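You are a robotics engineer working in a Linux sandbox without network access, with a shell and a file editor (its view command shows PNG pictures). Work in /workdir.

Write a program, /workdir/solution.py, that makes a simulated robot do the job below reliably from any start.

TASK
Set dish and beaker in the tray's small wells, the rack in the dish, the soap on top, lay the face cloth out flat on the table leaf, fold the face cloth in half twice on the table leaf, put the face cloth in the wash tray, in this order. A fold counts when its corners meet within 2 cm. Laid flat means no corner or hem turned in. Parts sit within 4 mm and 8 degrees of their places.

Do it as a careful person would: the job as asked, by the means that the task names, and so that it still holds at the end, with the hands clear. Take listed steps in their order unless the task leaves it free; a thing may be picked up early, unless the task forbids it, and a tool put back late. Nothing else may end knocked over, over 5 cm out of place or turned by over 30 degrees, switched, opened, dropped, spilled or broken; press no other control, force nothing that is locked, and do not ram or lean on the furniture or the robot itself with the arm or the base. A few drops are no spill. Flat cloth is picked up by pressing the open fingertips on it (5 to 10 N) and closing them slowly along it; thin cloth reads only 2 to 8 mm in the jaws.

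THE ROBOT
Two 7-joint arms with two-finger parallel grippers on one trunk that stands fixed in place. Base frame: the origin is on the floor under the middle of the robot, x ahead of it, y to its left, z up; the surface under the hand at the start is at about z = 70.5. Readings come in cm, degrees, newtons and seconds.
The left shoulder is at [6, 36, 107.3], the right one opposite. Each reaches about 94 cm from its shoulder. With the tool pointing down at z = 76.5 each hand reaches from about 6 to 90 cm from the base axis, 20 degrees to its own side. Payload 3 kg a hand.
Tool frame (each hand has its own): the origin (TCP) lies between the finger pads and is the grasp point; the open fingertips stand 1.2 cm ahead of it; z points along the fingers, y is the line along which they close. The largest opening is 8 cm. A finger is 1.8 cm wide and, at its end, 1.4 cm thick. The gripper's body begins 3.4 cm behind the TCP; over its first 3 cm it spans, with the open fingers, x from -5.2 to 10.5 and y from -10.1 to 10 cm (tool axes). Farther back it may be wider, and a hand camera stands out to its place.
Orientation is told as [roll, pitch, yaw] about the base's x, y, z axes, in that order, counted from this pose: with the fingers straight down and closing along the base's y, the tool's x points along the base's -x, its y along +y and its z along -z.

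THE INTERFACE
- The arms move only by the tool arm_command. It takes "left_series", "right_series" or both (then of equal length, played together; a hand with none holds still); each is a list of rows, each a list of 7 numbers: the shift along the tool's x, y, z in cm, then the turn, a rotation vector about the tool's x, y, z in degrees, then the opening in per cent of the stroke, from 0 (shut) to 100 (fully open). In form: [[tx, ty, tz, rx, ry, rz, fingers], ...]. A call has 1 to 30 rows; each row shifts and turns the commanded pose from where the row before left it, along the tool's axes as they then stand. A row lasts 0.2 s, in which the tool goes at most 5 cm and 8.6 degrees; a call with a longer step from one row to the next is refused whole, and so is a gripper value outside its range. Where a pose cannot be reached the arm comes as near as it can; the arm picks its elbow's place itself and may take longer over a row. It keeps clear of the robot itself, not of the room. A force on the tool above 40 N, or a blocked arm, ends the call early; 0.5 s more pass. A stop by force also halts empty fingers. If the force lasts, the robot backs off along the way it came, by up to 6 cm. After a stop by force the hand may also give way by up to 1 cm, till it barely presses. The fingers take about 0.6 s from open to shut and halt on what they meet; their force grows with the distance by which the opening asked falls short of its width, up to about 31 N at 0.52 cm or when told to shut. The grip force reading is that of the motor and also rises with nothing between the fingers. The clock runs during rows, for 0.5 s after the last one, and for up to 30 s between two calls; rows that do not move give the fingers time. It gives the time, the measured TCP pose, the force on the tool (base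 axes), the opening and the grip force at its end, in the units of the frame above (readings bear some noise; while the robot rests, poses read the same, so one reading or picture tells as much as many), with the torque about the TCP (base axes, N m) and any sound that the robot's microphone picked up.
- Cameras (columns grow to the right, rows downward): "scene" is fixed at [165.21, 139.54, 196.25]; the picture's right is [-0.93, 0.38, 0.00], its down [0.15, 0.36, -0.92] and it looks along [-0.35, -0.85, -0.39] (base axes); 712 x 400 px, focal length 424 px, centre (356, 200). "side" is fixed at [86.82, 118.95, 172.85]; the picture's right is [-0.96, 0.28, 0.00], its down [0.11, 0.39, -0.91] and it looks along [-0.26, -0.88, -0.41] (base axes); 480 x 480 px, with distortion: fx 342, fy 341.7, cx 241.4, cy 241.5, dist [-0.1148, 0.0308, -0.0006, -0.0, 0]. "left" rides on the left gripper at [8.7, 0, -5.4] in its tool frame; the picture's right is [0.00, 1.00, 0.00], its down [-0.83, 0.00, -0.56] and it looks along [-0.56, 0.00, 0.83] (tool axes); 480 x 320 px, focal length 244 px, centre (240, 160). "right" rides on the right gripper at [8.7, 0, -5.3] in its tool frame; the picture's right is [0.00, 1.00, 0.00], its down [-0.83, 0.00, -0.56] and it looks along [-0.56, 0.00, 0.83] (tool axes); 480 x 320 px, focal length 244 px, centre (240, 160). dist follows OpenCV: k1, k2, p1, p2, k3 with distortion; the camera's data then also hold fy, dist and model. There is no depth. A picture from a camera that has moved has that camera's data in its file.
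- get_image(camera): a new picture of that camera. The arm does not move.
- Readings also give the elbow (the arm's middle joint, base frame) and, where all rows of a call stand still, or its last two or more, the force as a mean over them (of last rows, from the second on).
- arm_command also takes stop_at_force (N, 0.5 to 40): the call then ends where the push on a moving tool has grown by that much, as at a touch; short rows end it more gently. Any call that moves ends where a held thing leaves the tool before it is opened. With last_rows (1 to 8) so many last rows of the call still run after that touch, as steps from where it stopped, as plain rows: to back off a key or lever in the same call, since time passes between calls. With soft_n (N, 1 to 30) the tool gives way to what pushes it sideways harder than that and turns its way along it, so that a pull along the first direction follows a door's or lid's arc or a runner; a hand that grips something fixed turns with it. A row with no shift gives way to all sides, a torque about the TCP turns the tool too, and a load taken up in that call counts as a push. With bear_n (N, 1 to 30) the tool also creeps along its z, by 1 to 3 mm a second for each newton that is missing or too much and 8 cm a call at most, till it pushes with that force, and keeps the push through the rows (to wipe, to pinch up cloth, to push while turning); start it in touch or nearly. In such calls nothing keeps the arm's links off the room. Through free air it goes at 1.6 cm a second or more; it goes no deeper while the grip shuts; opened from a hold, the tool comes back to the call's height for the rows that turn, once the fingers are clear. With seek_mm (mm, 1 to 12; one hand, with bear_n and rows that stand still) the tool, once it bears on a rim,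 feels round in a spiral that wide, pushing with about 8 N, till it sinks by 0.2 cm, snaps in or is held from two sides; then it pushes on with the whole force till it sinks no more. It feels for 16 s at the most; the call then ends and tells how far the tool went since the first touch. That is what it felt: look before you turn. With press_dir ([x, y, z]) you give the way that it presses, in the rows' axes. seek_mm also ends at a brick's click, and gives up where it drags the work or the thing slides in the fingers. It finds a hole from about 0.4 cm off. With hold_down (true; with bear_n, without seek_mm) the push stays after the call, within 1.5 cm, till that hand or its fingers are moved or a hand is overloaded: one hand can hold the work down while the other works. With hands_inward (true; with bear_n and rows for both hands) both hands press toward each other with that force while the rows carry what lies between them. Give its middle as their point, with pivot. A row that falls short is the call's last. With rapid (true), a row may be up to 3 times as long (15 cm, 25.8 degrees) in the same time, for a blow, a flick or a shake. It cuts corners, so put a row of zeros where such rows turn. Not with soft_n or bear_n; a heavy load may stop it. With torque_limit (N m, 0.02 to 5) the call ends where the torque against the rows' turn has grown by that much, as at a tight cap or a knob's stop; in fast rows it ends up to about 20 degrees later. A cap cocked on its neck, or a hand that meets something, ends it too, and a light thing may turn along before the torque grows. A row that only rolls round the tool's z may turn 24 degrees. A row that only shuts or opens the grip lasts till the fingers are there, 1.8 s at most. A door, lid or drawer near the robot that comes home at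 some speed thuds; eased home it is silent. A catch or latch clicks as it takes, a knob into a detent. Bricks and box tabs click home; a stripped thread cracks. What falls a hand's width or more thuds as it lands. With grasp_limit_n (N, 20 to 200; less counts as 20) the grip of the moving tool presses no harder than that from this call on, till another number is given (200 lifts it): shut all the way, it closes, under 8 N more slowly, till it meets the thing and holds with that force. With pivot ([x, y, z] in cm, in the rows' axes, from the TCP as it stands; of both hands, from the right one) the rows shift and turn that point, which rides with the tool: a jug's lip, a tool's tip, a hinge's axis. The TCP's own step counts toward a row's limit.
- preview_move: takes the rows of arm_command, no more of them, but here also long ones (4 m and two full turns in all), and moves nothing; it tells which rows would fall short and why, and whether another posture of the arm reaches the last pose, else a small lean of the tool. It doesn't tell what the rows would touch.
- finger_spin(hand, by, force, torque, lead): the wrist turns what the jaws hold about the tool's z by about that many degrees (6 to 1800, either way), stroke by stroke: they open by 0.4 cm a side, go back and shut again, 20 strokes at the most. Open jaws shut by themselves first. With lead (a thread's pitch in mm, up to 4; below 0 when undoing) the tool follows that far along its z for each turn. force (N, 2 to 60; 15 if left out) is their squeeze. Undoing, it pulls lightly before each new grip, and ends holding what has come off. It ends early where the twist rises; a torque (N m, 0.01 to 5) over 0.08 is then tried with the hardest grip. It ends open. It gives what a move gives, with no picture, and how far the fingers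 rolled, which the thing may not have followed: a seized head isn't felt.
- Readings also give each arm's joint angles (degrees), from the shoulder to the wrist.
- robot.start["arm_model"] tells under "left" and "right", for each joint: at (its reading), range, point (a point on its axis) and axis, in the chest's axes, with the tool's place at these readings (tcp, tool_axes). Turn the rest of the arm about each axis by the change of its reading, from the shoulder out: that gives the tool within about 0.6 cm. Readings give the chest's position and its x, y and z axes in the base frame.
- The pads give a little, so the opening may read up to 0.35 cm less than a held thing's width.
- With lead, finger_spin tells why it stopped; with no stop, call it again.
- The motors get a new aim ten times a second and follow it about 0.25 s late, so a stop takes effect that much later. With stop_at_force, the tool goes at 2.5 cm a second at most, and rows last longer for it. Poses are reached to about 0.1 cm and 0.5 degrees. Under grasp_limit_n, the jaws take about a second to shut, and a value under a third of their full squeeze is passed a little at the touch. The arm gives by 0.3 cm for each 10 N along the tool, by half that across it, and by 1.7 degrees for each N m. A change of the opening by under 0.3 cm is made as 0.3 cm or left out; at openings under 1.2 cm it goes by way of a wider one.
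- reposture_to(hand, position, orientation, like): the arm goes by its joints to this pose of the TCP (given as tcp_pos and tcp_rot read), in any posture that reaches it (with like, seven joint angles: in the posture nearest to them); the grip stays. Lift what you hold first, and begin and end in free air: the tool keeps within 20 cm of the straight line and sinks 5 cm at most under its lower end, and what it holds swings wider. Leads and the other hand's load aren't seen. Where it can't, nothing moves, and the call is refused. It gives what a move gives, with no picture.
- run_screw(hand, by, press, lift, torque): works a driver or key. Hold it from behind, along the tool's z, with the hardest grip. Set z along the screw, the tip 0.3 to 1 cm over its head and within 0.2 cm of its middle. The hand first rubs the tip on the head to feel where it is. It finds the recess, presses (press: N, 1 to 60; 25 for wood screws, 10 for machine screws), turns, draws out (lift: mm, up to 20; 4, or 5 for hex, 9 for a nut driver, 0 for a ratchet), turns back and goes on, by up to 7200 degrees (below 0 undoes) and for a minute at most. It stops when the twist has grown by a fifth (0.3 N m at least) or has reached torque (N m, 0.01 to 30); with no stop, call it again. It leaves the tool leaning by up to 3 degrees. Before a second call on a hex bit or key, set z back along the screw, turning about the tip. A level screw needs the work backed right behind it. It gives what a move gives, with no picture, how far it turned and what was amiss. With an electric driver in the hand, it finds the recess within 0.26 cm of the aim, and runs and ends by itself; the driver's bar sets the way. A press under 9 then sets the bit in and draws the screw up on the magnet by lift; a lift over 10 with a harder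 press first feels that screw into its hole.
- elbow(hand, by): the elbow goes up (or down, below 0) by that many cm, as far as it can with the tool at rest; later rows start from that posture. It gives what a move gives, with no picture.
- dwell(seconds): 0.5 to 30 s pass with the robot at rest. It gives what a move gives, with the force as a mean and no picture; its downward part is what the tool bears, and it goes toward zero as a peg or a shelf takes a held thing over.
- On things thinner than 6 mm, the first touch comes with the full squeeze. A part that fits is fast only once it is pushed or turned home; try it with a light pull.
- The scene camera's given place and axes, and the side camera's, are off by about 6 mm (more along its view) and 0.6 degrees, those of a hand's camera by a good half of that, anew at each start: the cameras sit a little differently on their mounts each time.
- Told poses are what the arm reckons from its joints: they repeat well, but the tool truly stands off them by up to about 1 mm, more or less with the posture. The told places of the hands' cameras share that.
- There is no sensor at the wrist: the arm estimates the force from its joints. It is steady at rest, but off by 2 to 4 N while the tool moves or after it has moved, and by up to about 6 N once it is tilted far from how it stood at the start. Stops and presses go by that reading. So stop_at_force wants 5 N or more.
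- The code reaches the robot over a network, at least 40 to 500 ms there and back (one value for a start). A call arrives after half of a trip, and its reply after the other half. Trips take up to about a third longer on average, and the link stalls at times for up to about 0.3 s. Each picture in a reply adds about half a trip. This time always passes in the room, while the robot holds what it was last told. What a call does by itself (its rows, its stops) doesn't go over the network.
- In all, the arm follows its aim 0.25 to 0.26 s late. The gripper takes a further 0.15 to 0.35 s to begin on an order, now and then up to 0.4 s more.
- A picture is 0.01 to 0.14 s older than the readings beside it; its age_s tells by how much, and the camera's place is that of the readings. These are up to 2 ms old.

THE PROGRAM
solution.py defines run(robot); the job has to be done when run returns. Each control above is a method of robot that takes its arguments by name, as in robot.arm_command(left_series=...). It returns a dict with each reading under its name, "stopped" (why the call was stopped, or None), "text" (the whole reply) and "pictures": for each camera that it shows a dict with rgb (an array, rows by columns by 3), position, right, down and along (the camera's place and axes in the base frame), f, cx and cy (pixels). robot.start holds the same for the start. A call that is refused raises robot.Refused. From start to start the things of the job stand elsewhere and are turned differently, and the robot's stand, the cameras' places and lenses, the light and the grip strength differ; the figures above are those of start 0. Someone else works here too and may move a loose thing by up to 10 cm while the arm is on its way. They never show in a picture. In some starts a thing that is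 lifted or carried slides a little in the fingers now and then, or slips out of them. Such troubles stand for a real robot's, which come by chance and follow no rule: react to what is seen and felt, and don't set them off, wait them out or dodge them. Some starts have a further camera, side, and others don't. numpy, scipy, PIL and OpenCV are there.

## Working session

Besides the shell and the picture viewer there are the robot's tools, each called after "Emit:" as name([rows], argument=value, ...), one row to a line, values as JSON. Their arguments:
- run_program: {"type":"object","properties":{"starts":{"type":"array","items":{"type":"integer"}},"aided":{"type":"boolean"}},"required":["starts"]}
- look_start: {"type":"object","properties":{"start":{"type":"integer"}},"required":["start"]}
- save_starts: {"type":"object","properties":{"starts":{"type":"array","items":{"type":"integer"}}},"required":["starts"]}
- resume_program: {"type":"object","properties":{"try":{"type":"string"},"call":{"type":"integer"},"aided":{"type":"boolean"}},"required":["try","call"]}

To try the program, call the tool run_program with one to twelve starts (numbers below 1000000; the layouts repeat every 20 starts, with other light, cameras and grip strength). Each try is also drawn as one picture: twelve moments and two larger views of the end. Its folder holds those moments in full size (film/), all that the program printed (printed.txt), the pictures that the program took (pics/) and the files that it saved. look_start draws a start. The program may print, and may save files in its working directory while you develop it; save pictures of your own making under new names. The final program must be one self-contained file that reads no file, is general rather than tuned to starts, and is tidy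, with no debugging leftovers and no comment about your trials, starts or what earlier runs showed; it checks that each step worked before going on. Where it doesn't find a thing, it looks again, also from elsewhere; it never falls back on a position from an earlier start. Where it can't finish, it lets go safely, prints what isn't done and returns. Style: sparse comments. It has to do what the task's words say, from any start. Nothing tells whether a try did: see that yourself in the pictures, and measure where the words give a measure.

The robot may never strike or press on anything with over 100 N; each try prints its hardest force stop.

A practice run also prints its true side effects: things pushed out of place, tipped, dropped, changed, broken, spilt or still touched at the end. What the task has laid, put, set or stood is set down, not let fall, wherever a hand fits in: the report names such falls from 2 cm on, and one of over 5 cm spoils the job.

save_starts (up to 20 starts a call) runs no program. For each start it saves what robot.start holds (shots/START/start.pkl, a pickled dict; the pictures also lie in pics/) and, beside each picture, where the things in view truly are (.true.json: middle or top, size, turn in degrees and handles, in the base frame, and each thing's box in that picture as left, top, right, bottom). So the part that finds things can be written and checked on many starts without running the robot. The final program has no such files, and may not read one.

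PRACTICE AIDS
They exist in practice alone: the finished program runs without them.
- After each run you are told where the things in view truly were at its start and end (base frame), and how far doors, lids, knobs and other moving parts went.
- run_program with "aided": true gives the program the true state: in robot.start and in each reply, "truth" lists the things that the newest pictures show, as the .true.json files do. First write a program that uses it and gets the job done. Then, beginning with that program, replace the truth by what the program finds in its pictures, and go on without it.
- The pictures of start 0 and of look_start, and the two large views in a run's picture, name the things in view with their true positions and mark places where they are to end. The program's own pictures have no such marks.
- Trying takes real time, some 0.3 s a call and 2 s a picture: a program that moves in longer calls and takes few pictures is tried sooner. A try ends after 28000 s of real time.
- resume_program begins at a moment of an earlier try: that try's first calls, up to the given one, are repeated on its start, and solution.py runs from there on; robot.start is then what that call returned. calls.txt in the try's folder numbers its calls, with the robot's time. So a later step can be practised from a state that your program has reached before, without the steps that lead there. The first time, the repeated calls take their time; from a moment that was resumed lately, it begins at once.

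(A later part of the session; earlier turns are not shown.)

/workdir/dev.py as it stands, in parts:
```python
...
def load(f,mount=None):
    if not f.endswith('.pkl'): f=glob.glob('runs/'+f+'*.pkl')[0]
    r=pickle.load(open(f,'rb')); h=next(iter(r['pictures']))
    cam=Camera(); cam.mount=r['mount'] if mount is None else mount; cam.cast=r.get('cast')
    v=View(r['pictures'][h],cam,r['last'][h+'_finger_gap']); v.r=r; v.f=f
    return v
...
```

```bash
cd /workdir && cat src/30_parts.py
```

```text
# ---------------------------------------------------------------- the small parts

# A seat's spot in the tray, its floor and rim over the table, and the thing that forms it.
Seat = namedtuple("Seat", "spot floor rim socket")
SEATS = {
    DISH: Seat((10.4, 4.04), 0.6, 2.0, OBLONG_WELL),
    BEAKER: Seat((10.4, -5.7), 0.6, 2.0, ROUND_WELL),
    RACK: Seat((10.4, 4.04), 1.8, 3.0, DISH),
    SOAP: Seat((10.4, 4.04), 3.4, 3.4, DISH),
}
# Height of the TCP over a part's underside when it is gripped.
GRIP_HEIGHT = {DISH: 2.15, BEAKER: 5.7, RACK: 1.7, SOAP: 1.55}
WELL_FLOOR = TABLE + 0.6
LARGE_WELL = (-4.0, 0.0)
LEVELS = (TABLE, WELL_FLOOR + 0.3, TABLE + 2.0, TABLE + 3.2)
BODY_HEIGHT = 3.4


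def box_distance(points, low, high):
    """Distance of points from a box in the plane; below 0 inside it."""
    beyond = np.maximum(np.array(low) - points[..., :2], points[..., :2] - np.array(high))
    return np.linalg.norm(np.maximum(beyond, 0), axis=-1) + np.minimum(beyond.max(axis=-1), 0)


def route(start, goal, toll):
    """The cheapest smooth way between two points of the plane, given a toll for each spot."""
    count = max(2, int(dist(start, goal) / 1.5))
    aside = np.arange(-20, 20.1, 0.5)
    spots = np.linspace(start, goal, count + 1)[:, None] + aside[:, None] * across(unit(goal - start))
    steps = np.hypot(dist(start, goal) / count, aside[:, None] - aside)
    steps[steps > 4.5] = 1e6
    cost, choices = np.where(aside == 0, 0, 1e6), []
    for tolls in toll(spots[1:]):
        options = cost + steps * (1 + tolls[:, None])
        choices.append(options.argmin(axis=1))
        cost = options.min(axis=1)
    lanes = [len(aside) // 2]
    for choice in reversed(choices):
        lanes.insert(0, choice[lanes[0]])
    way = spots[np.arange(count + 1), lanes]
    way[1:-1] = (way[:-2] + 2 * way[1:-1] + way[2:]) / 4
    return way


class Parts:
    """Finds the tray and the small parts, and puts each part in its seat."""

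    def __init__(self, arms):
        self.arms = arms
        self.poses = {}
        self.seated = []
        self.cloth = np.zeros((0, 2))

    @property
    def tray(self):
        return self.poses[TRAY]

    def seat_pose(self, shape, height=None):
        seat = SEATS[shape]
        return Pose(self.tray.point([*seat.spot, seat.floor if height is None else height]),
                    self.tray.yaw - 90)

    # ---- finding

    def find_tray(self):
        """Find the tray, and calibrate the left camera on it."""
        arms = self.arms
        for spot in ((57, 18), (52, 32), (62, 0), (50, -15)):
            views = [arms.inspect("left", at(spot, TABLE), 49)]
            tray = detect(views, TRAY, np.subtract(spot, 22), np.add(spot, 26), within=3)
            if tray is None:
                continue
            views += [arms.inspect("left", tray.foot + (ahead, 0, 0), distance, yaw, pitch)
                      for ahead, distance, yaw, pitch in ((4, 30, 0, 20), (0, 30, -90, 20), (2, 34, -170, 5))]
            tray = fit([(view, TRAY) for view in views], {TRAY: Pose(tray.foot, wrap(tray.yaw, 180))},
                       mounts=[arms.cameras["left"].mount], reaches=(10, 5, 3, 2))[TRAY]
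            if support(views, TRAY, tray)[0] > 0.6:
                self.poses[TRAY] = tray
                return
        raise Failed("the tray was not found")

    def survey(self):
        """Find the parts, and calibrate the right camera on them."""
        arms = self.arms
        self.find_tray()
        middle = self.tray.foot + (6, -28, 0)
        views = [arms.inspect("left", middle, 32, -90, 13), arms.inspect("left", middle, 40)]
        for shape in SEATS:
            pose = detect(views, shape, middle - (20, 32, 0), middle + (16, 20, 0))
            if pose is not None:
                self.poses[shape] = pose
        grid = Grid(middle - (35, 35, 0), middle + (15, 30, 0), 1.0)
        green, seen = grid.merge(views, TABLE + 2, lambda v: v.colour("green"))
        self.cloth = grid.xy[ndimage.binary_erosion((green > 0.4) & (seen > 0.5), iterations=2)]
        found = {shape: pose for shape, pose in self.poses.items() if shape is not TRAY}
        if len(found) > 1:
            middle = at(np.mean([pose.foot for pose in found.values()], axis=0), TABLE)
            views += [arms.inspect("right", middle, 36), arms.inspect("right", middle, 30, 90, 13)]
            self.poses.update(fit(list(product(views, found)), found,
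                                  mounts=[arms.cameras["right"].mount], reaches=(9, 5, 3, 2)))

    def find(self, shape):
        """Look for a part, first where it was last seen, then along the leaf."""
        spots = [(self.poses.pop(shape).foot, 28)] if shape in self.poses else []
        spots += [(self.tray.foot + (4, y, 0), 38) for y in (-22, 0, -46, -70)]
        taken = [self.poses[other].foot for other in self.seated if other.colour == shape.colour]
        for spot, distance in spots:
            hand = "left" if spot[1] > -8 else "right"
            views = [self.arms.inspect(hand, at(spot, TABLE), distance, yaw, pitch)
                     for yaw, pitch in ((0, NADIR_PITCH), (-70 * SIDE[hand], 13))]
            pose = detect(views, shape, spot - 0.55 * distance, spot + 0.55 * distance, LEVELS, taken=taken)
            if pose is not None:
                self.poses[shape] = self.settled(views, shape, pose)
                return
        raise Failed(f"the {shape.name} was not found")

    def settled(self, views, shape, pose):
        """The pose put level on a known floor, if it is near enough to one."""
        floor = min((TABLE, WELL_FLOOR, TABLE + TRAY.height), key=lambda z: abs(z - pose.foot[2]))
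        if box_distance((pose.foot - self.tray.foot) @ self.tray.axes, (-14.5, -10.5), (14.5, 10.5)) > 0:
            floor = TABLE
        if pose.tilt > 12 or abs(floor - pose.foot[2]) > 0.5:
            return pose
        return fit([(view, shape) for view in views], {shape: Pose(at(pose.foot, floor), pose.yaw)})[shape]

    # ---- gripping

    def clearance(self, shape, position, axes):
        """Least distance between the other things and the gripper, opened for this part."""
        least = 20.0
        for other, pose in self.poses.items():
            plan = outline(other)[0]
            points = (pose.point(np.c_[plan, np.full(len(plan), other.height)]) - position) @ axes
            rise = -points[:, 2].min()
            if other is shape or rise < -TIP:
                continue
            span = shape.width / 2 + 2.2 + max(rise, 0)
            low, high = ((-5.2, -10.1), (10.5, 10.1)) if rise > BODY_HEIGHT - 0.4 else ((-1, -span), (1, span))
            least = min(least, box_distance(points, low, high).min())
        return least

    def grasp(self, hand, shape, pose):
        """The best tool pose for gripping a part, how far it is out of reach, and its clearance."""
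        position = pose.point([0, 0, GRIP_HEIGHT[shape]])
        options = []
        for yaw in range(0, 360, 15) if shape is BEAKER else (0, 180):
            axes = pose.axes @ tool_axes(yaw)
            reach = max(strain(hand, position + rise * UP, axes) for rise in (0, 8))
            room = self.clearance(shape, position, axes)
            detour = abs(twist(hand, position, axes) + 90 * SIDE[hand]) / 100
            cost = 20 * max(reach, 0) + 10 * max(0.3 - room, 0) - min(room, 2) + detour
            options.append((cost, (position, axes), reach, room))
        return min(options, key=lambda option: option[0])[1:]

    def holds(self, hand, shape):
        return abs(self.arms.gap(hand) - shape.width + 0.1) < 0.45

    def pick(self, hand, shape):
        """Grip a part where it lies. False if it isn't there or isn't held."""
        arms, pose = self.arms, self.poses[shape]
        position, axes = self.grasp(hand, shape, pose)[0]
        arms.opening[hand] = STROKE
        over = shape.height - GRIP_HEIGHT[shape]
        arms.go(hand, (position - (over + 7) * axes[:, 2], axes))
        for _ in range(2):
            view = arms.look(hand)
            pose = fit([(view, shape)], {shape: pose}, reaches=(12, 6, 3))[shape]
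            if support([view], shape, pose, 3)[0] < 0.45:
                return False
            self.poses[shape] = pose
            position = pose.point([0, 0, GRIP_HEIGHT[shape]])
            if shape is not BEAKER:
                axes = pose.axes @ tool_axes(0 if axes[:, 1] @ pose.axes[:, 1] > 0 else 180)
            arms.opening[hand] = shape.width + 1.2
            if not arms.move({hand: [(position - (over + 3) * axes[:, 2], axes)]}, speed=2):
                return False
        if any(arms.move({hand: [(position, axes)]}, speed=0.5, ease=0, stop_at_force=limit)
               or arms.pose(hand)[0][2] < position[2] + 0.35 for limit in (7, 8)):
            arms.grip({hand: 0}, rows=4)
            if self.holds(hand, shape):
                return True
        self.release(hand, shape)
        return False

    def release(self, hand, shape):
        arms = self.arms
        arms.grip({hand: shape.width + 1.0})
        position, axes = arms.pose(hand)
        arms.move({hand: [(position + 3.5 * UP, axes)]}, speed=1.5)
        arms.opening[hand] = STROKE
        arms.shift({hand: (shape.height - GRIP_HEIGHT[shape] + 4) * UP})

    def in_hand(self, hand, shape, below):
        """The pose of a part held level, `below` the TCP."""
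        position, axes = self.arms.pose(hand)
        return Pose(position - below * UP, heading(axes[:, 1]) - 90)

    def carry(self, hand, shape, goal):
        """Take a held part low over the table, round the beaker and the cloth, to above a pose."""
        arms = self.arms
        position, axes = arms.pose(hand)
        height = max(goal.foot[2] + 1 + GRIP_HEIGHT[shape], TABLE + 3.1 + GRIP_HEIGHT[shape],
                     WELL_FLOOR + BEAKER.height + 0.7 - BODY_HEIGHT, position[2] + 1.5)

        def toll(spots):
            cost = np.maximum(abs(spots[..., 0] - self.tray.foot[0] - 1) - 12, 0)
            if shape is not BEAKER and BEAKER in self.poses:
                cost += 3 * np.maximum(11 - np.linalg.norm(spots - self.poses[BEAKER].foot[:2], axis=-1), 0)
            if len(self.cloth):
                gap = np.linalg.norm(spots[..., None, :] - self.cloth[::3], axis=-1).min(axis=-1)
                cost += 0.5 * np.maximum(5 - gap, 0)
            return cost

        way = route(position[:2], goal.foot[:2], toll)
        start, end = (at(position, height), axes), (at(goal.foot, height), tool_axes(goal.yaw))
        shares = np.clip(np.linspace(0, 1.3, len(way)), 0, 1)
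        path = [(at(xy, height), blend(hand, start, end, share)[1]) for xy, share in zip(way, shares)]
        for leg, speed in (([start], 1.5), (path, 3.0)):
            arrived = arms.move({hand: leg}, speed=speed)
            if not (arrived and self.holds(hand, shape)):
                self.put_down(hand, shape)
                return False
            self.poses[shape] = self.in_hand(hand, shape, GRIP_HEIGHT[shape])
        return True

    def put_down(self, hand, shape):
        """Set down what is still held, wherever the hand is, and let go."""
        here = self.in_hand(hand, shape, GRIP_HEIGHT[shape])
        if self.holds(hand, shape):
            self.arms.lower(hand, TABLE + GRIP_HEIGHT[shape] - 0.1)
        else:
            here.foot = (2 * here.foot + self.poses[shape].foot) / 3
        self.poses[shape] = here
        self.release(hand, shape)

    # ---- placing

    def free_spot(self, hand, shape):
        """A pose on the leaf where a part can wait, with room for the left hand to take it."""
        options = []
        for x, y, yaw in product(range(-6, 14, 2), range(-56, -16, 2), (-90, -45, 0, 45)):
            pose = Pose(self.tray.foot + (x, y, 0), float(yaw))
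            position, axes = pose.point([0, 0, GRIP_HEIGHT[shape]]), tool_axes(yaw)
            reach = max(strain(h, position + 8 * UP, axes) for h in {hand, "left"})
            gaps = [dist(pose.foot, p.foot) - 5 for other, p in self.poses.items() if other is not shape]
            gaps += [np.linalg.norm(self.cloth - pose.foot[:2], axis=1).min(initial=20) - 2]
            cost = 5 * max(reach + 2, 0) + 2 * max(6 - min(gaps), 0) + abs(yaw) / 90
            options.append((cost + dist(pose.foot, self.poses[shape].foot) / 20, pose, position, axes))
        options.sort(key=lambda option: option[0])
        return min(options[:40], key=lambda option:
                   option[0] + 10 * max(1 - self.clearance(shape, *option[2:]), 0))[1]

    def shift_part(self, hand, shape, goal):
        """Move a part to a waiting place."""
        if self.pick(hand, shape) and self.carry(hand, shape, goal):
            self.arms.lower(hand, goal.foot[2] + GRIP_HEIGHT[shape] - 0.05, speed=0.4)
            self.release(hand, shape)
            self.poses[shape] = goal
        else:
            self.find(shape)

    def socket(self, view, shape):
        """The well or dish that takes a part, as seen; None if the tray is no longer there."""
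        tray = fit([(view, TRAY)], {TRAY: self.tray}, spread=(0.1, 0.1, 1, 1, 1, 0.03), reaches=(9, 5, 3))[TRAY]
        if support([view], TRAY, tray, 2.5)[0] < 0.4:
            return None
        self.poses[TRAY] = tray
        socket, expected = SEATS[shape].socket, self.seat_pose(shape, WELL_FLOOR - TABLE)
        seen = fit([(view, socket)], {socket: expected},
                   spread=(0.1, 0.1, 1, 1, 1, 0.3), reaches=(8, 4, 3))[socket]
        tray.foot += seen.foot - expected.foot
        return seen

    def misfit(self, shape, below):
        """From one picture: the held part's depth under the TCP, and its shift and turn to its seat."""
        view = self.arms.look("left")
        look = shape._replace(colour="cool", glossy=False) if shape.glossy else shape
        guess = self.in_hand("left", shape, below)
        for slack in (0.3, 0.02):
            held = fit([(view, look)], {look: guess}, free=(0, 1, 2, 5),
                       spread=(1, 0.03, slack, 1, 1, 0.5), reaches=(22, 10, 5, 3))[look]
            if abs(held.foot[2] - guess.foot[2]) > 0.2:
                break
        seat = self.socket(view.without(shape, held), shape)
        if seat is None:
            return None
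        return (below + guess.foot[2] - held.foot[2], at(seat.foot - held.foot, 0),
                0 if shape is BEAKER else wrap(seat.yaw - held.yaw, 180))

    def insert(self, shape):
        """Line the held part up by sight and lower it into its seat. False if it won't go in."""
        arms, seat, below = self.arms, SEATS[shape], GRIP_HEIGHT[shape]
        rim = TABLE + seat.rim
        for _ in range(6):
            position, axes = arms.pose("left")
            arms.move({"left": [(at(position, rim + below + 1), axes)]}, speed=1, settle=1)
            misfit = self.misfit(shape, below) if self.holds("left", shape) else None
            if misfit is None:
                return False
            below, shift, spin = misfit
            position, axes = arms.pose("left")
            arms.move({"left": [(position + shift, turn(UP, spin) @ axes)]}, speed=1, ease=0)
            if np.linalg.norm(shift) > 0.4:
                continue
            end = max(TABLE + seat.floor + below - 0.05, rim + TIP + 0.05)
            if arms.lower("left", end, speed=0.25) < (0.8 if shape is SOAP else 0.5 * (rim + below - end)):
                return True
        return False

    def sits(self, shape):
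        """Whether the part is seen in its seat, from where the left hand stands."""
        view, seat = self.arms.look("left"), self.seat_pose(shape)
        # Only the top of the rack shows over the dish's rim.
        sunk = 1.2 if shape is RACK else 0.0
        look = shape._replace(height=shape.height - sunk)
        pose = fit([(view, look)], {look: Pose(seat.foot + sunk * UP, seat.axes)}, reaches=(9, 5, 3))[look]
        self.poses[shape] = Pose(pose.foot - sunk * UP, pose.axes)
        if shape is SOAP:
            seat = self.socket(view.without(shape, pose), shape) or seat
        square = shape is BEAKER or abs(wrap(pose.yaw - seat.yaw, 180)) < 5
        near = dist(pose.foot, seat.foot) < (0.3 if shape is SOAP else 0.4)
        return support([view], look, pose, 2)[0] > 0.5 and near and square

    def seat(self, shape):
        if shape not in self.poses:
            self.find(shape)
        for _ in range(10):
            _, reach, room = self.grasp("left", shape, self.poses[shape])
            if reach > 0 and self.grasp("right", shape, self.poses[shape])[1] < reach:
                self.shift_part("right", shape, self.free_spot("right", shape))
            elif room < 0.3 and self.beaker_in_way(shape):
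                self.shift_part("left", BEAKER, Pose(self.tray.point([-5, 1, WELL_FLOOR - TABLE]), -90.0))
            elif not (self.pick("left", shape)
                      and self.carry("left", shape, self.seat_pose(shape, SEATS[shape].rim))):
                self.find(shape)
            elif self.insert(shape):
                self.release("left", shape)
                if self.sits(shape):
                    self.seated.append(shape)
                    return
                self.find(shape)
            else:
                if self.holds("left", shape):
                    self.carry("left", shape, Pose(self.tray.point([*LARGE_WELL, 2]), -90.0))
                self.put_down("left", shape)
                self.find_tray()
                self.find(shape)
        raise Failed(f"the {shape.name} could not be seated")

    def beaker_in_way(self, shape):
        return (shape is DISH and BEAKER in self.poses and self.poses[BEAKER].foot[2] < TABLE + 0.3
                and dist(self.poses[BEAKER].foot, self.poses[DISH].foot) < 18)
```

```bash
cd /workdir && cat src/clog.py src/devwrap.py src/e11.py src/e5.py src/r0.py dev.py lm.py mont.py; ls runs
```

```text
CLOTHLOG[0]=False
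def tcs(arms):
    t=true_thing(arms,'face cloth','own_corners')
    return (t['own_corners'],t['lies_open']) if t else None
def _wrap(name,fmt):
    f=getattr(Cloth,name)
    def g(self,*a,**k):
        r=f(self,*a,**k); log('##',name,*fmt(self,a,r)); return r
    setattr(Cloth,name,g)
def cstr(c): return '(%.1f,%.1f a%d f%.1f)'%(*c.tip,c.angle,c.flaw)
def _ov(s,a,r):
    q,m=r.quad(); return ['n%d'%s.arms.n,'area %d'%r.area,q.round(1).tolist(),side_lengths(q).round(1).tolist(),'misfit %.1f'%m,'TRUE',tcs(s.arms)]
_wrap('overview',_ov)
_wrap('best_pair',lambda s,a,r:['%.1f'%r[0],r[1] and {h:cstr(c) for h,c in r[1].items()},[cstr(c) for c in a[0].corners()]])
_wrap('take_corners',lambda s,a,r:[r,{h:(cstr(c),s.arms.gap(h)) for h,c in a[0].items()}])
_wrap('take_side',lambda s,a,r:[r,s.arms.gap(a[0]),s.arms.pose(a[0])[0]])
_wrap('carry',lambda s,a,r:[r,[s.arms.pose(h)[0].round(1).tolist() for h in a[0]]])
for n in('pull','lay','fold_once','fold_again','stow'): _wrap(n,lambda s,a,r:[r,'t%d'%s.arms.state['clock']])
def cloth_stage(cl):
    for attempt in range(2):
        p=cl.spread()
        if not cl.fold_once(p): continue
        p=cl.overview(2)
        if not cl.fold_again(p): continue
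        p=cl.overview(4)
        cl.stow(p); cl.overview(4); break
    print('done',cl.arms.state['clock'],int(time.time()-_T0))
_carry=Cloth.carry
def carry(self,paths,*a,**k):
    h=next(iter(paths)); fold=sys._getframe(1).f_code.co_name.startswith('fold')
    if fold: self.arms.look(h); log('## held',tcs(self.arms))
    r=_carry(self,paths,*a,**k)
    if fold: self.arms.look(h); log('## over',tcs(self.arms))
    return r
Cloth.carry=carry
import pickle, time, sys
_T0=time.time()
_look=Arms.look
def _tag():
    f=sys._getframe(2); n=[]
    while f and len(n)<2:
        if f.f_code.co_name not in('<lambda>','<listcomp>'): n.append(f.f_code.co_name)
        f=f.f_back
    return '-'.join(n[::-1])
def look(self,hand):
    r=dict(self.robot.get_image(camera=hand)); self.n=getattr(self,'n',-1)+1
    r['last']={k:v for k,v in self.state.items() if k not in('pictures','truth')}; r['mount']=self.cameras[hand].mount.copy(); r['cast']=self.cameras[hand].cast
    r['truth']=[t for t in r.get('truth',[]) if t['name'] not in('cotton wipe','small drawer')]
    self.truth=r['truth']
    pickle.dump(r,open('L%03d_%s_%s.pkl'%(self.n,hand[0],_tag()),'wb'))
    log('look',self.n,hand,_tag(),[(t['own_corners'],t['lies_open'],t['top_z']) for t in r['truth'] if t['name']=='face cloth'] if CLOTHLOG[0] else '')
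    return View(r['pictures'][hand],self.cameras[hand],self.gap(hand))
Arms.look=look
CLOTHLOG=[False]
_LOG=open('log.txt','a')
def log(*a):
    print(*[np.round(x,2).tolist() if isinstance(x,(np.ndarray,float)) else x for x in a],file=_LOG,flush=True)
_send=Arms.send
def send(self,rows,**o):
    ok=_send(self,rows,**o); s=self.state
    log('  t%.0f'%s['clock'],_tag(),len(next(iter(rows.values()))),o or '',*[(h[0],s[h+'_tcp_pos'],s[h+'_tcp_rot'],s[h+'_force'],s[h+'_finger_gap']) for h in rows],(s['stopped'] or '')[:90],*[l for l in s['text'].split('\n') if any(k in l for k in('sound','short','heard','reach'))])
    return ok
Arms.send=send
def true_thing(arms,name,key='centre'):
    for t in arms.truth:
        if t['name']==name and key in t: return t
def run(robot): cloth_stage(restore(robot))
_misfit=Parts.misfit
def misfit(self,shape,below):
    r=_misfit(self,shape,below); log('misfit',shape.name,below,*(r or [None])); return r
Parts.misfit=misfit
_sits=Parts.sits
def sits(self,shape):
    r=_sits(self,shape); log('sits',shape.name,r,self.poses[shape].foot-self.seat_pose(shape).foot,self.poses[shape].yaw); return r
Parts.sits=sits
_find=Parts.find
def find(self,shape):
    _find(self,shape); p=self.poses[shape]; print('find',shape.name,p.foot.round(1),round(p.yaw),round(p.tilt))
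Parts.find=find
def run(robot):
    arms=Arms(robot); parts=Parts(arms)
    try:
        parts.survey()
        log('survey',*[(s.name,p.foot.round(2).tolist(),round(p.yaw,1)) for s,p in parts.poses.items()],arms.cameras['left'].mount,arms.cameras['right'].mount)
        for shape in SEATS: parts.seat(shape)
        arms.go('left',parked('left'))
        print('done',arms.state['clock'])
    except Failed as e: print('FAILED',e)
def restore(robot):
    arms=Arms(robot); arms.truth=[]
    for h,(m,c) in {'left': ([0.2611, -0.043, -0.7, -0.183, 0.1164, -0.3558], [-0.06750000268220901, 0.07490000128746033]), 'right': ([0.0513, 0.0016, -0.2999, 0.0208, 0.0865, -0.0704], [-0.039799999445676804, 0.05730000138282776])}.items(): arms.cameras[h].mount[:]=m; arms.cameras[h].cast=None if c is None else np.array(c)
    arms.easy={'left': [12.4, -3.9, 5.7, 128.7, 0.5, 55.2, 17.8], 'right': [7.4, -15.3, 7.3, 149.0, 2.7, 46.3, 12.7]}
    return Cloth(arms,Pose((59.45,21.5,TABLE),0.))
import pickle,glob,json,time,numpy as np,cv2
exec(open('src/00_head.py').read()); exec(open('src/10_vision.py').read())
from mont import mont
def load(f,mount=None):
    if not f.endswith('.pkl'): f=glob.glob('runs/'+f+'*.pkl')[0]
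    r=pickle.load(open(f,'rb')); h=next(iter(r['pictures']))
    cam=Camera(); cam.mount=r['mount'] if mount is None else mount; cam.cast=r.get('cast')
    v=View(r['pictures'][h],cam,r['last'][h+'_finger_gap']); v.r=r; v.f=f
    return v
NAMES={TRAY:'wash tray',DISH:'soap dish',RACK:'soap rack',SOAP:'bar of soap',BEAKER:'beaker'}
def truth(s):
    out={}
    for f in glob.glob(f'shots/{s%20}/pics/*.true.json'):
        for t in json.load(open(f))['things']:
            for sh,n in NAMES.items():
                if t['name']==n and 'centre' in t: out[sh]=Pose(at(t['centre'],70.5),t['yaw']+(90. if sh is TRAY else 0.))
    return out
def show(v,poses,k=2):
    im=cv2.resize(np.clip(v.image[...,::-1]*130,0,255).astype(np.uint8),None,fx=k,fy=k,interpolation=cv2.INTER_CUBIC)
    for sh,p in poses.items():
        if p is None: continue
        l,o,b=visible_edge(v,sh,p)
        for u in v.project(p.point(l))+b: cv2.circle(im,tuple(np.clip(np.round((u+.5)*k-.5),-99,9999).astype(int).tolist()),0,(0,0,255),-1)
        l,o,t,off,n=match_edge(v,sh,p,3)
        for u,e in zip(t,off):
            if abs(e)>1.3: cv2.circle(im,tuple(np.round((u+.5)*k-.5).astype(int).tolist()),1,(0,255,255),-1)
    return im
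def tool(v):
    h=next(iter(v.r['pictures'])); l=v.r['last']; ro,pi,ya=l[h+'_tcp_rot']
    return np.array(l[h+'_tcp_pos']),tool_axes(ya,pi,ro)
exec(open('src/20_motion.py').read()); exec(open('src/30_parts.py').read()); exec(open('src/40_cloth.py').read())
def tcorn(v):
    for t in v.r.get('truth',[]):
        if t['name']=='face cloth': return np.array(t['own_corners'])
import sys,pickle,glob,os,cv2,numpy as np
from mont import mont
out,cols,scale=sys.argv[1],int(sys.argv[2]),float(sys.argv[3])
ims=[];lab=[]
for f in sys.argv[4:]:
    r=pickle.load(open(f,'rb')); p=next(iter(r['pictures'].values()))
    im=p['rgb'][...,::-1].copy()
    im=np.clip(im*(110/max(40,np.percentile(im,70))),0,255).astype(np.uint8)
    for t in r.get('truth',[]):
        if t['name']=='face cloth':
            for k,c in enumerate(t['own_corners']):
                d=np.array(c)-p['position']; z=d@p['along']
                if z>0:
                    u=(int(p['cx']+p['f']*(d@p['right'])/z),int(p['cy']+p['f']*(d@p['down'])/z))
                    cv2.circle(im,u,5,(0,0,255),1); cv2.putText(im,str(k),(u[0]+5,u[1]-5),0,0.4,(0,0,255),1)
    ims.append(im); lab.append(os.path.basename(os.path.dirname(f))[4:]+' '+os.path.basename(f)[:-4])
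mont(ims,out,cols,scale,lab)
import sys,cv2,numpy as np
def mont(files,out,cols=4,scale=1.0,labels=None):
    ims=[cv2.imread(f) if isinstance(f,str) else f for f in files]
    h=max(i.shape[0] for i in ims); w=max(i.shape[1] for i in ims)
    rows=(len(ims)+cols-1)//cols
    H,W=int(h*scale),int(w*scale)
    M=np.zeros((rows*H,cols*W,3),np.uint8)
    for k,i in enumerate(ims):
        i=cv2.resize(i,None,fx=scale,fy=scale,interpolation=cv2.INTER_CUBIC if scale>1 else cv2.INTER_AREA)[:H,:W].copy()
        if labels: cv2.putText(i,str(labels[k]),(3,14),0,0.5,(0,255,255),1)
        M[k//cols*H:k//cols*H+i.shape[0],k%cols*W:k%cols*W+i.shape[1]]=i
    cv2.imwrite(out,M)
if __name__=='__main__':
    import os
    out,cols,scale=sys.argv[1],int(sys.argv[2]),float(sys.argv[3])
    mont(sys.argv[4:],out,cols,scale,[os.path.basename(f) for f in sys.argv[4:]])
002_start0
003_start1
003_start14
003_start7
003_start9
004_start10
004_start17
005_start5
005_start7
006_start13
006_start15
006_start19
006_start4
006_start5
006_start9
007_start9
008_start5
009_start9
010_start9
011_start9
012_start9
013_start13
014_start9
```

```bash
cd /workdir && cat src/e7.py src/e8.py src/ecommon.py; ls runs/009_start9 runs/014_start9; cat runs/014_start9/log.txt | cut -c1-330 | head -40
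```

```text
def run(robot):
    arms=Arms(robot); arms.truth=[]
    cl=Cloth(arms,Pose((59.5,21.5,TABLE),0.)); X,Y=cl.home
    arms.look('right'); C=tc(arms)   # 0 near left,1 near right,2 far right,3 far left
    G={'left':(at(C[3][:2]-(1.55,1.55),TOUCH),tool_out(np.array([1,1.]))),'right':(at(C[2][:2]-(1.7,-1.6),TOUCH),tool_out(np.array([0,-1.])))}
    log(cl.pinch(G)); arms.look('left'); arms.look('right')
    E={'left':C[0][:2]+(1.55+1,-1.55),'right':C[1][:2]+(1.7+1,1.6)}
    P={h:[(p,G[h][1]) for p in arc(arms.pose(h)[0],E[h],TOUCH+1.3,11)] for h in HANDS}
    arms.move(P,speed=2.2); arms.look('left'); arms.look('right')
    arms.grip({h:3 for h in HANDS},rows=1)
    arms.shift({h:UP*7 for h in HANDS},speed=2); arms.look('left'); arms.look('right')
    arms.inspect('right',at(cl.home-(7,0),TABLE),32); C=tc(arms)
    # fold 2: the -y end over to +y
    xf=(C[1][0]+C[2][0])/2+14.5
    G={'right':(at((max(C[1][0],C[2][0])+1.8,max(C[1][1],C[2][1])+2.4),TOUCH+.3),tool_out(np.array([-1.,0]),-15)),'left':(at((xf-2,C[1][1]+2.4),TOUCH+.3),tool_out(np.array([1.,0]),-10))}
    log(cl.pinch(G,5.0)); arms.look('left'); arms.look('right')
    P={h:[(p,G[h][1]) for p in arc(arms.pose(h)[0],np.array([G[h][0][0],C[0][1]-3.4]),TOUCH+2,10.5)] for h in HANDS}
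    arms.move({h:P[h][:3] for h in HANDS},speed=2.2);arms.look('left'); arms.look('right')
    arms.move({h:P[h][3:] for h in HANDS},speed=2.2); arms.look('left'); arms.look('right')
    arms.grip({h:4 for h in HANDS},rows=1)
    arms.shift({h:UP*7 for h in HANDS},speed=2); arms.look('left'); arms.look('right')
    arms.inspect('left',at(cl.home+(-7,7),TABLE),26)
    print('done',arms.state['clock'],time.time()-_T0)
def side(arms,target,hand='left',yaw=-60,pitch=-15,d=30):
    arms.opening[hand]=STROKE
    arms.travel({hand:camera_pose(target,yaw,pitch,d)}); arms.look(hand)
def run(robot):
    arms=Arms(robot); arms.truth=[]
    cl=Cloth(arms,Pose((59.5,21.5,TABLE),0.)); X,Y=cl.home
    arms.look('right'); C=tc(arms)   # 0 near left,1 near right,2 (top) right,3 (top) left
    xm=53.3
    ax=tool_axes(0)
    log(cl.pinch({'right':(at((xm,C[0][1]-3.0),TOUCH+.5),ax)},5.0)); arms.look('right')
    P=[(p,ax) for p in arc(arms.pose('right')[0],np.array([xm,C[1][1]+3.5]),TOUCH+2,10.5)]
    arms.move({'right':P[:3]},speed=2.2);arms.look('right')
    side(arms,at((xm,0),TABLE+4),yaw=-90,d=34)
    arms.move({'right':P[3:]},speed=2.2); arms.look('right')
    arms.grip({'right':4},rows=1)
    arms.shift({'right':UP*7},speed=2); arms.look('right')
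    arms.inspect('right',at((xm,Y-7),TABLE),24)
    print('done',arms.state['clock'],time.time()-_T0)
CLOTHLOG[0]=True
def tool_out(d,pitch=0): return tool_axes(heading(d)+180,pitch)
def tc(arms): return np.array(true_thing(arms,'face cloth','own_corners')['own_corners'])
def arc(start,end,z_end,peak,n=10):
    out=[]
    for t in np.linspace(0,np.pi,n+1)[1:]:
        s=(1-np.cos(t))/2; s=0.5*s+0.5*t/np.pi
        out.append(at(start[:2]+s*(end[:2]-start[:2]),start[2]+s*(z_end-start[2])+peak*np.sin(t)))
    return out
runs/009_start9:
L000_r_<module>-run.pkl
L001_l_<module>-run.pkl
L002_r_<module>-run.pkl
L003_l_<module>-run.pkl
L004_r_<module>-run.pkl
L005_l_<module>-run.pkl
L006_r_<module>-run.pkl
L007_r_run-inspect.pkl
L008_l_<module>-run.pkl
L009_r_<module>-run.pkl
L010_l_<module>-run.pkl
L011_r_<module>-run.pkl
L012_l_<module>-run.pkl
L013_r_<module>-run.pkl
L014_l_<module>-run.pkl
L015_r_<module>-run.pkl
L016_l_run-inspect.pkl
calls.txt
film
film.png
log.txt
pics
printed.txt
solution.py

runs/014_start9:
L000_l_overview-views_of.pkl
L001_r_overview-views_of.pkl
L002_l_take_corners-close_up.pkl
L003_r_take_corners-close_up.pkl
L004_l_fold_once-carry.pkl
L005_l_fold_once-carry.pkl
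L006_l_overview-views_of.pkl
L007_r_overview-views_of.pkl
L008_r_take_side-close_up.pkl
L009_r_fold_again-carry.pkl
L010_r_fold_again-carry.pkl
L011_l_overview-views_of.pkl
L012_r_overview-views_of.pkl
L013_l_take_side-close_up.pkl
L014_l_overview-views_of.pkl
L015_r_overview-views_of.pkl
calls.txt
film
film.png
log.txt
pics
printed.txt
solution.py
  t314 travel-move 13  ('l', [62.43, 4.57, 100.37], [-25.8, 34.0, 0.4], [-1.2, 1.0, -1.6], 7.96) ('r', [62.2, -23.71, 100.45], [26.0, 34.1, 0.1], [2.8, -2.0, 1.7], 8.0) 
look 0 left overview-views_of 
look 1 right overview-views_of 
## overview n1 area 865 [[46.1, 2.7], [46.8, -27.4], [75.3, -26.3], [75.8, 2.5]] [30.1, 28.5, 28.8, 29.6] misfit 0.6 TRUE ([[46.4, 2.6, 70.8], [46.5, -27.1, 71.0], [75.6, -26.6, 71.4], [76.1, 2.2, 70.8]], 0.99)
  t319 travel-move 17  ('l', [73.56, 0.93, 80.18], [-0.2, 0.0, -90.1], [0.1, -0.6, -0.7], 3.81) ('r', [73.02, -24.69, 80.02], [0.3, -0.1, 90.0], [1.4, -1.1, 0.8], 3.8) 
look 2 left take_corners-close_up 
look 3 right take_corners-close_up 
  t321 pinch-move 7  ('l', [73.78, 0.47, 72.65], [0.2, -0.1, -89.8], [0.4, 0.6, -0.9], 3.81) ('r', [73.43, -24.74, 72.64], [-0.2, 0.1, 90.4], [1.2, 0.2, -0.6], 3.8) 
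  t322 pinch-grip 4 {'bear_n': 7} ('l', [73.85, 0.47, 72.09], [0.1, -0.2, -89.5], [1.2, 0.8, 5.7], 3.81) ('r', [73.49, -24.69, 72.07], [-0.3, 0.0, 90.4], [1.0, -1.4, 8.0], 3.8) 
  t327 pinch-grip 6 {'bear_n': 7} ('l', [73.89, 0.42, 72.07], [0.1, -0.1, -89.4], [0.3, 0.5, 6.8], 1.38) ('r', [73.48, -24.69, 72.09], [-0.3, 0.3, 90.3], [-0.3, -0.5, 6.6], 1.4) 
  t328 pinch-grip 3 {'bear_n': 7} ('l', [73.84, 0.4, 72.15], [0.3, 0.0, -89.4], [0.0, 1.2, 2.0], 0.53) ('r', [73.53, -24.69, 72.17], [-0.2, 0.1, 90.2], [0.1, -0.3, 3.6], 0.62) stopped in row 2 (right hand): the held thing left the tool; the commanded pose is now the
  t330 pinch-grip 3 {'bear_n': 7} ('l', [73.93, 0.32, 72.09], [0.7, -0.2, -89.4], [-0.4, 1.3, 7.1], 0.43) ('r', [73.59, -24.68, 72.12], [-0.2, 0.0, 90.0], [0.0, -2.4, 5.6], 0.42) 
## take_corners True {'left': ('(75.8,2.5 a90 f0.0)', 0.43), 'right': ('(75.3,-26.3 a90 f0.0)', 0.42)}
look 4 left fold_once-carry 
## held ([[48.1, 3.0, 70.8], [47.8, -26.9, 71.0], [74.8, -26.7, 70.7], [75.2, 2.0, 70.7]], 0.95)
  t335 carry-move 17  ('l', [51.74, -0.77, 73.01], [0.3, 0.0, -89.4], [1.1, 0.1, 1.2], 0.43) ('r', [52.31, -25.9, 73.09], [-0.1, -0.1, 90.0], [0.2, -2.0, 4.1], 0.42) 
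## carry True [[51.7, -0.8, 73.0], [52.3, -25.9, 73.1]]
look 5 left fold_once-carry 
## over ([[47.9, 2.9, 70.8], [47.8, -26.9, 71.0], [53.5, -27.9, 71.2], [53.1, 0.8, 71.7]], 0.5)
  t336 let_go-grip 1  ('l', [51.72, -0.76, 72.95], [0.3, 0.0, -89.4], [-0.1, 0.0, 0.9], 3.02) ('r', [52.29, -25.89, 73.03], [-0.1, -0.1, 90.0], [0.0, -1.3, 3.1], 3.02) 
  t339 shift-move 5  ('l', [48.73, -0.76, 80.0], [0.3, 0.0, -89.4], [-1.0, -1.1, -0.7], 3.03) ('r', [49.37, -25.94, 80.05], [-0.1, -0.1, 90.1], [1.2, -1.5, -0.1], 3.02) 
## fold_once True t338
  t343 travel-move 17  ('l', [62.81, 1.94, 100.58], [-26.0, 34.1, -0.1], [-0.7, -0.3, -2.0], 8.0) ('r', [62.79, -26.23, 100.58], [25.6, 33.9, -0.1], [1.5, -1.7, -0.2], 8.0) 
look 6 left overview-views_of 
look 7 right overview-views_of 
## overview n7 area 430 [[48.2, 2.8], [49.1, -27.7], [63.7, -26.9], [62.0, 2.7]] [30.5, 14.5, 29.7, 13.8] misfit 1.2 TRUE ([[48.6, 2.9, 70.8], [49.0, -26.9, 71.0], [53.6, -28.2, 73.3], [53.6, 1.4, 72.2]], 0.5)
  t346 travel-move 14  ('l', [39.88, 51.92, 99.81], [-0.1, 0.0, 0.2], [-0.6, 0.1, -0.5], 8.0) ('r', [55.07, -0.24, 82.04], [0.0, 0.0, 1.0], [2.7, -2.0, 0.5], 5.01) 
look 8 right take_side-close_up 
  t348 pinch-move 7  ('r', [55.09, -0.18, 73.05], [0.3, 0.0, 1.6], [1.3, 0.3, -0.8], 5.01) 
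  t350 pinch-grip 4 {'bear_n': 7} ('r', [55.12, -0.12, 72.37], [0.1, 0.0, 1.5], [-0.2, 0.3, 4.7], 5.01) 
  t352 pinch-grip 3 {'bear_n': 7} ('r', [55.15, -0.08, 72.32], [0.2, 0.1, 1.4], [0.6, -1.4, 8.0], 0.72) 
## take_side True 0.72 [55.15, -0.08, 72.32]
look 9 right fold_again-carry 
## held ([[50.1, 4.0, 70.8], [48.8, -25.3, 71.0], [52.9, -26.6, 73.5], [53.3, 2.7, 73.8]], 0.47)
  t356 carry-move 16  ('r', [56.15, -20.83, 73.88], [0.3, 0.1, 1.5], [0.6, -0.9, 6.0], 0.69) 
## carry True [[56.2, -20.8, 73.9]]
look 10 right fold_again-carry 
## over ([[50.6, -17.8, 73.9], [48.7, -25.3, 70.8], [49.1, -26.6, 71.3], [48.5, -20.4, 75.6]], 0.26)
  t357 let_go-grip 1  ('r', [56.13, -20.84, 73.81], [0.3, 0.1, 1.5], [0.2, -0.9, 4.7], 4.19) 
  t359 shift-move 5  ('r', [56.26, -23.79, 80.82], [0.3, 0.1, 1.5], [0.8, 0.0, 0.2], 4.19) 
```

```bash
cd /workdir && cat runs/009_start9/log.txt | cut -c1-330 | head -30; ls runs/009_start9/film runs/014_start9/film; python3 -c "
import pickle,json
s=pickle.load(open('shots/9/start.pkl','rb'));print(json.dumps(s['arm_model']))"
```

```text
look 0 right <module>-run [([[46.4, 2.6, 70.8], [46.5, -27.1, 71.0], [75.6, -26.6, 71.4], [76.1, 2.2, 70.8]], 0.99, 71.5)]
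  t316 travel-move 21  ('l', [74.78, 0.82, 74.96], [-0.2, 0.3, -134.7], [0.8, 0.3, -0.4], 3.81) ('r', [73.78, -24.96, 74.98], [0.0, 0.0, 90.3], [1.0, -0.9, 1.7], 3.86) 
  t317 pinch-move 4  ('l', [74.57, 0.61, 72.69], [-0.1, -0.2, -135.1], [0.0, -0.1, -0.5], 3.81) ('r', [73.9, -25.01, 72.64], [0.1, 0.0, 89.8], [0.2, -2.0, 0.9], 3.86) 
  t319 pinch-grip 4 {'bear_n': 7} ('l', [74.68, 0.56, 72.04], [0.0, -0.1, -135.1], [-1.7, 0.3, 7.3], 3.82) ('r', [73.95, -24.92, 72.07], [0.2, -0.1, 89.9], [-0.2, -1.0, 7.6], 3.58) 
  t326 pinch-grip 3 {'bear_n': 7} ('l', [74.7, 0.52, 72.04], [0.2, -0.3, -135.2], [-1.2, 0.5, 6.7], 0.47) ('r', [73.98, -24.91, 72.18], [0.0, -0.3, 89.9], [0.1, -1.6, 7.0], 0.47) 
{'left': 0.47, 'right': 0.47}
look 1 left <module>-run [([[47.7, 2.7, 70.8], [47.7, -27.2, 71.0], [74.2, -26.6, 70.9], [76.6, 2.1, 71.1]], 0.92, 72.1)]
look 2 right <module>-run [([[47.7, 2.7, 70.8], [47.7, -27.2, 71.0], [74.2, -26.6, 70.9], [76.6, 2.1, 71.1]], 0.92, 72.1)]
  t330 run-move 18  ('l', [48.75, 0.97, 72.89], [0.0, 0.1, -134.8], [0.4, -3.5, 2.2], 0.44) ('r', [49.11, -25.46, 73.09], [0.2, 0.0, 89.9], [-0.5, 0.4, 1.0], 0.45) 
look 3 left <module>-run [([[47.3, 2.4, 70.8], [47.3, -27.0, 70.9], [49.2, -27.2, 71.8], [50.6, 2.6, 72.1]], 0.47, 73.0)]
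look 4 right <module>-run [([[47.3, 2.4, 70.8], [47.3, -27.0, 70.9], [49.2, -27.2, 71.8], [50.6, 2.6, 72.1]], 0.47, 73.0)]
  t331 run-grip 1  ('l', [48.8, 1.03, 72.83], [0.1, 0.1, -134.8], [-1.0, 0.4, 1.5], 3.03) ('r', [49.15, -25.54, 73.1], [0.2, 0.0, 89.9], [-0.2, -2.1, 0.9], 2.95) 
  t333 shift-move 5  ('l', [48.87, 1.05, 79.71], [0.1, 0.1, -134.7], [-0.5, 1.0, -0.5], 3.04) ('r', [49.14, -25.53, 80.0], [0.2, 0.0, 89.9], [0.9, -0.8, 0.1], 2.95) 
look 5 left <module>-run [([[47.6, 2.4, 70.8], [47.3, -27.0, 70.8], [45.2, -26.2, 71.7], [46.1, 2.7, 71.4]], 0.51, 72.0)]
look 6 right <module>-run [([[47.6, 2.4, 70.8], [47.3, -27.0, 70.8], [45.2, -26.2, 71.7], [46.1, 2.7, 71.4]], 0.51, 72.0)]
  t338 travel-move 20  ('r', [61.41, -11.43, 93.26], [-0.2, 34.0, -0.1], [1.4, -1.2, -0.7], 8.0) ('l', [40.13, 51.98, 100.27], [0.2, 0.0, -0.3], [-0.9, -1.3, -0.2], 3.04) 
look 7 right run-inspect [([[47.6, 2.4, 70.8], [47.3, -27.0, 70.8], [45.2, -26.2, 71.7], [46.1, 2.7, 71.4]], 0.51, 72.0)]
  t345 travel-move 27  ('r', [51.01, -21.15, 83.92], [-0.1, -4.6, 0.1], [0.5, -1.2, 0.9], 5.01) ('l', [54.88, -6.51, 85.88], [-0.1, -7.9, -137.4], [-0.7, 0.6, 0.1], 5.04)  left hand out of reach, approached as far as the arm can: row 20 (row 20: the arm would meet the other arm; short by 2.3 cm and 5.0 degrees)
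  t346 pinch-move 24  ('r', [50.81, -21.48, 82.73], [-0.1, -5.7, 0.0], [2.6, -0.8, 0.4], 5.01) ('l', [55.29, -8.2, 84.71], [-0.1, -8.0, -141.3], [-0.8, 0.1, -0.8], 5.04)  left hand out of reach, approached as far as the arm can: row 3 (row 3: the arm would meet the other arm; short by 0.4 cm and 1.0 degrees)
  t348 pinch-grip 4 {'bear_n': 7} ('r', [50.9, -21.48, 81.93], [-0.1, -5.7, 0.0], [0.6, -2.3, 1.1], 5.01) ('l', [55.14, -8.34, 83.39], [-0.1, -8.0, -141.3], [-0.7, -0.4, 0.4], 5.04) 
  t350 pinch-grip 3 {'bear_n': 7} ('r', [50.97, -21.51, 81.49], [-0.1, -5.7, 0.0], [-0.5, -2.0, 1.2], 0.0) ('l', [55.11, -8.41, 82.98], [-0.1, -8.0, -141.3], [-0.1, 0.6, 0.4], 0.0) 
{'right': 0.0, 'left': 0.0}
look 8 left <module>-run [([[47.6, 2.4, 70.8], [47.3, -27.0, 70.8], [45.2, -26.2, 71.7], [46.1, 2.7, 71.4]], 0.51, 72.0)]
look 9 right <module>-run [([[47.6, 2.4, 70.8], [47.3, -27.0, 70.8], [45.2, -26.2, 71.7], [46.1, 2.7, 71.4]], 0.51, 72.0)]
  t351 run-move 9  ('l', [55.09, -7.94, 84.23], [0.4, -8.9, -159.5], [0.2, -0.6, -0.6], 0.0) ('r', [50.91, -20.63, 83.29], [-0.1, -11.8, 0.0], [0.5, -1.3, 1.0], 0.0)  left hand out of reach, approached as far as the arm can: row 4 (row 4: joint 1, 2 at its end (1 is at the shoulder); short by 0.5 cm and 7.0 degrees)
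look 10 left <module>-run [([[47.6, 2.4, 70.8], [47.3, -27.0, 70.8], [45.2, -26.2, 71.7], [46.1, 2.7, 71.4]], 0.51, 72.0)]
look 11 right <module>-run [([[47.6, 2.4, 70.8], [47.3, -27.0, 70.8], [45.2, -26.2, 71.7], [46.1, 2.7, 71.4]], 0.51, 72.0)]
  t353 run-move 15  ('l', [55.42, -7.47, 85.44], [0.2, -9.4, -164.2], [-0.6, 0.8, -0.5], 0.0) ('r', [50.61, -18.22, 85.27], [0.0, -13.1, -0.1], [0.8, -2.1, 0.5], 0.0)  left hand out of reach, approached as far as the arm can: row 2 (row 2: the arm would meet the other arm; short by 0.8 cm and 3.0 degrees)
look 12 left <module>-run [([[47.6, 2.4, 70.8], [47.3, -27.0, 70.8], [45.2, -26.2, 71.7], [46.1, 2.7, 71.4]], 0.51, 72.0)]
look 13 right <module>-run [([[47.6, 2.4, 70.8], [47.3, -27.0, 70.8], [45.2, -26.2, 71.7], [46.1, 2.7, 71.4]], 0.51, 72.0)]
runs/009_start9/film:
00_240s.png
01_254s.png
02_254s.png
03_271s.png
04_286s.png
05_286s.png
06_304s.png
07_304s.png
08_326s.png
09_345s.png
10_345s.png
11_359s.png

runs/014_start9/film:
00_311s.png
01_311s.png
02_328s.png
03_328s.png
04_328s.png
05_346s.png
06_346s.png
07_366s.png
08_366s.png
09_366s.png
10_385s.png
11_385s.png
{"left": {"at": [12.4, -3.92, 5.68, 128.67, 0.49, 55.24, 17.82], "range": [[-164.0, 164.0], [-99.0, 99.0], [-164.0, 164.0], [6.0, 174.0], [-164.0, 164.0], [-33.0, 179.0], [-209.0, 119.0]], "point": [[6.0, 36.0, 0.0], [6.0, 36.0, 0.0], [3.89, 36.46, 31.53], [11.71, 33.91, 32.09], [46.21, 22.76, 16.97], [46.21, 22.76, 16.97], [54.58, 20.07, 6.27]], "axis": [[0.0, 0.0, -1.0], [0.2147, 0.9767, 0.0], [0.0668, -0.0147, -0.9977], [0.3101, 0.9507, 0.0068], [-0.7822, 0.2511, 0.5702], [0.3055, 0.9522, -0.0003], [0.0002, 0.0002, 1.0]], "slides": [false, false, false, false, false, false, false], "tcp": [54.58, 20.07, -3.73], "tool_axes": [[-1.0, -0.0005, 0.0002], [-0.0005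, 1.0, -0.0002], [-0.0002, -0.0002, -1.0]]}, "right": {"at": [7.45, -15.34, 7.3, 148.96, 2.65, 46.31, 12.72], "range": [[-164.0, 164.0], [-99.0, 99.0], [-164.0, 164.0], [6.0, 174.0], [-164.0, 164.0], [-33.0, 179.0], [-209.0, 119.0]], "point": [[6.0, -36.0, 0.0], [6.0, -36.0, 0.0], [-2.29, -37.08, 30.47], [5.4, -35.02, 32.64], [37.96, -27.32, 12.07], [37.96, -27.32, 12.07], [46.54, -25.4, 1.37]], "axis": [[0.0, 0.0, 1.0], [-0.1296, 0.9916, 0.0], [-0.2623, -0.0343, 0.9644], [-0.25, 0.9677, -0.0336], [0.7054, 0.1583, -0.6909], [-0.2191, 0.9757, -0.0001], [-0.0001, -0.0002, -1.0]], "slides": [false, false, false, false, false, false, false], "tcp": [46.54, -25.4, -8.63], "tool_axes": [[-1.0, 0.0012, 0.0001], [0.0012, 1.0, -0.0002], [-0.0001, -0.0002, -1.0]]}}
```

```bash
cd /workdir && python3 lm.py v/a.png 3 1.2 runs/009_start9/L003* runs/009_start9/L004* runs/009_start9/L007* runs/014_start9/L004* runs/014_start9/L005* runs/014_start9/L007*; python3 -c "
import cv2;print(cv2.imread('runs/014_start9/film/03_328s.png').shape)"
```

```text
(400, 640, 3)
```

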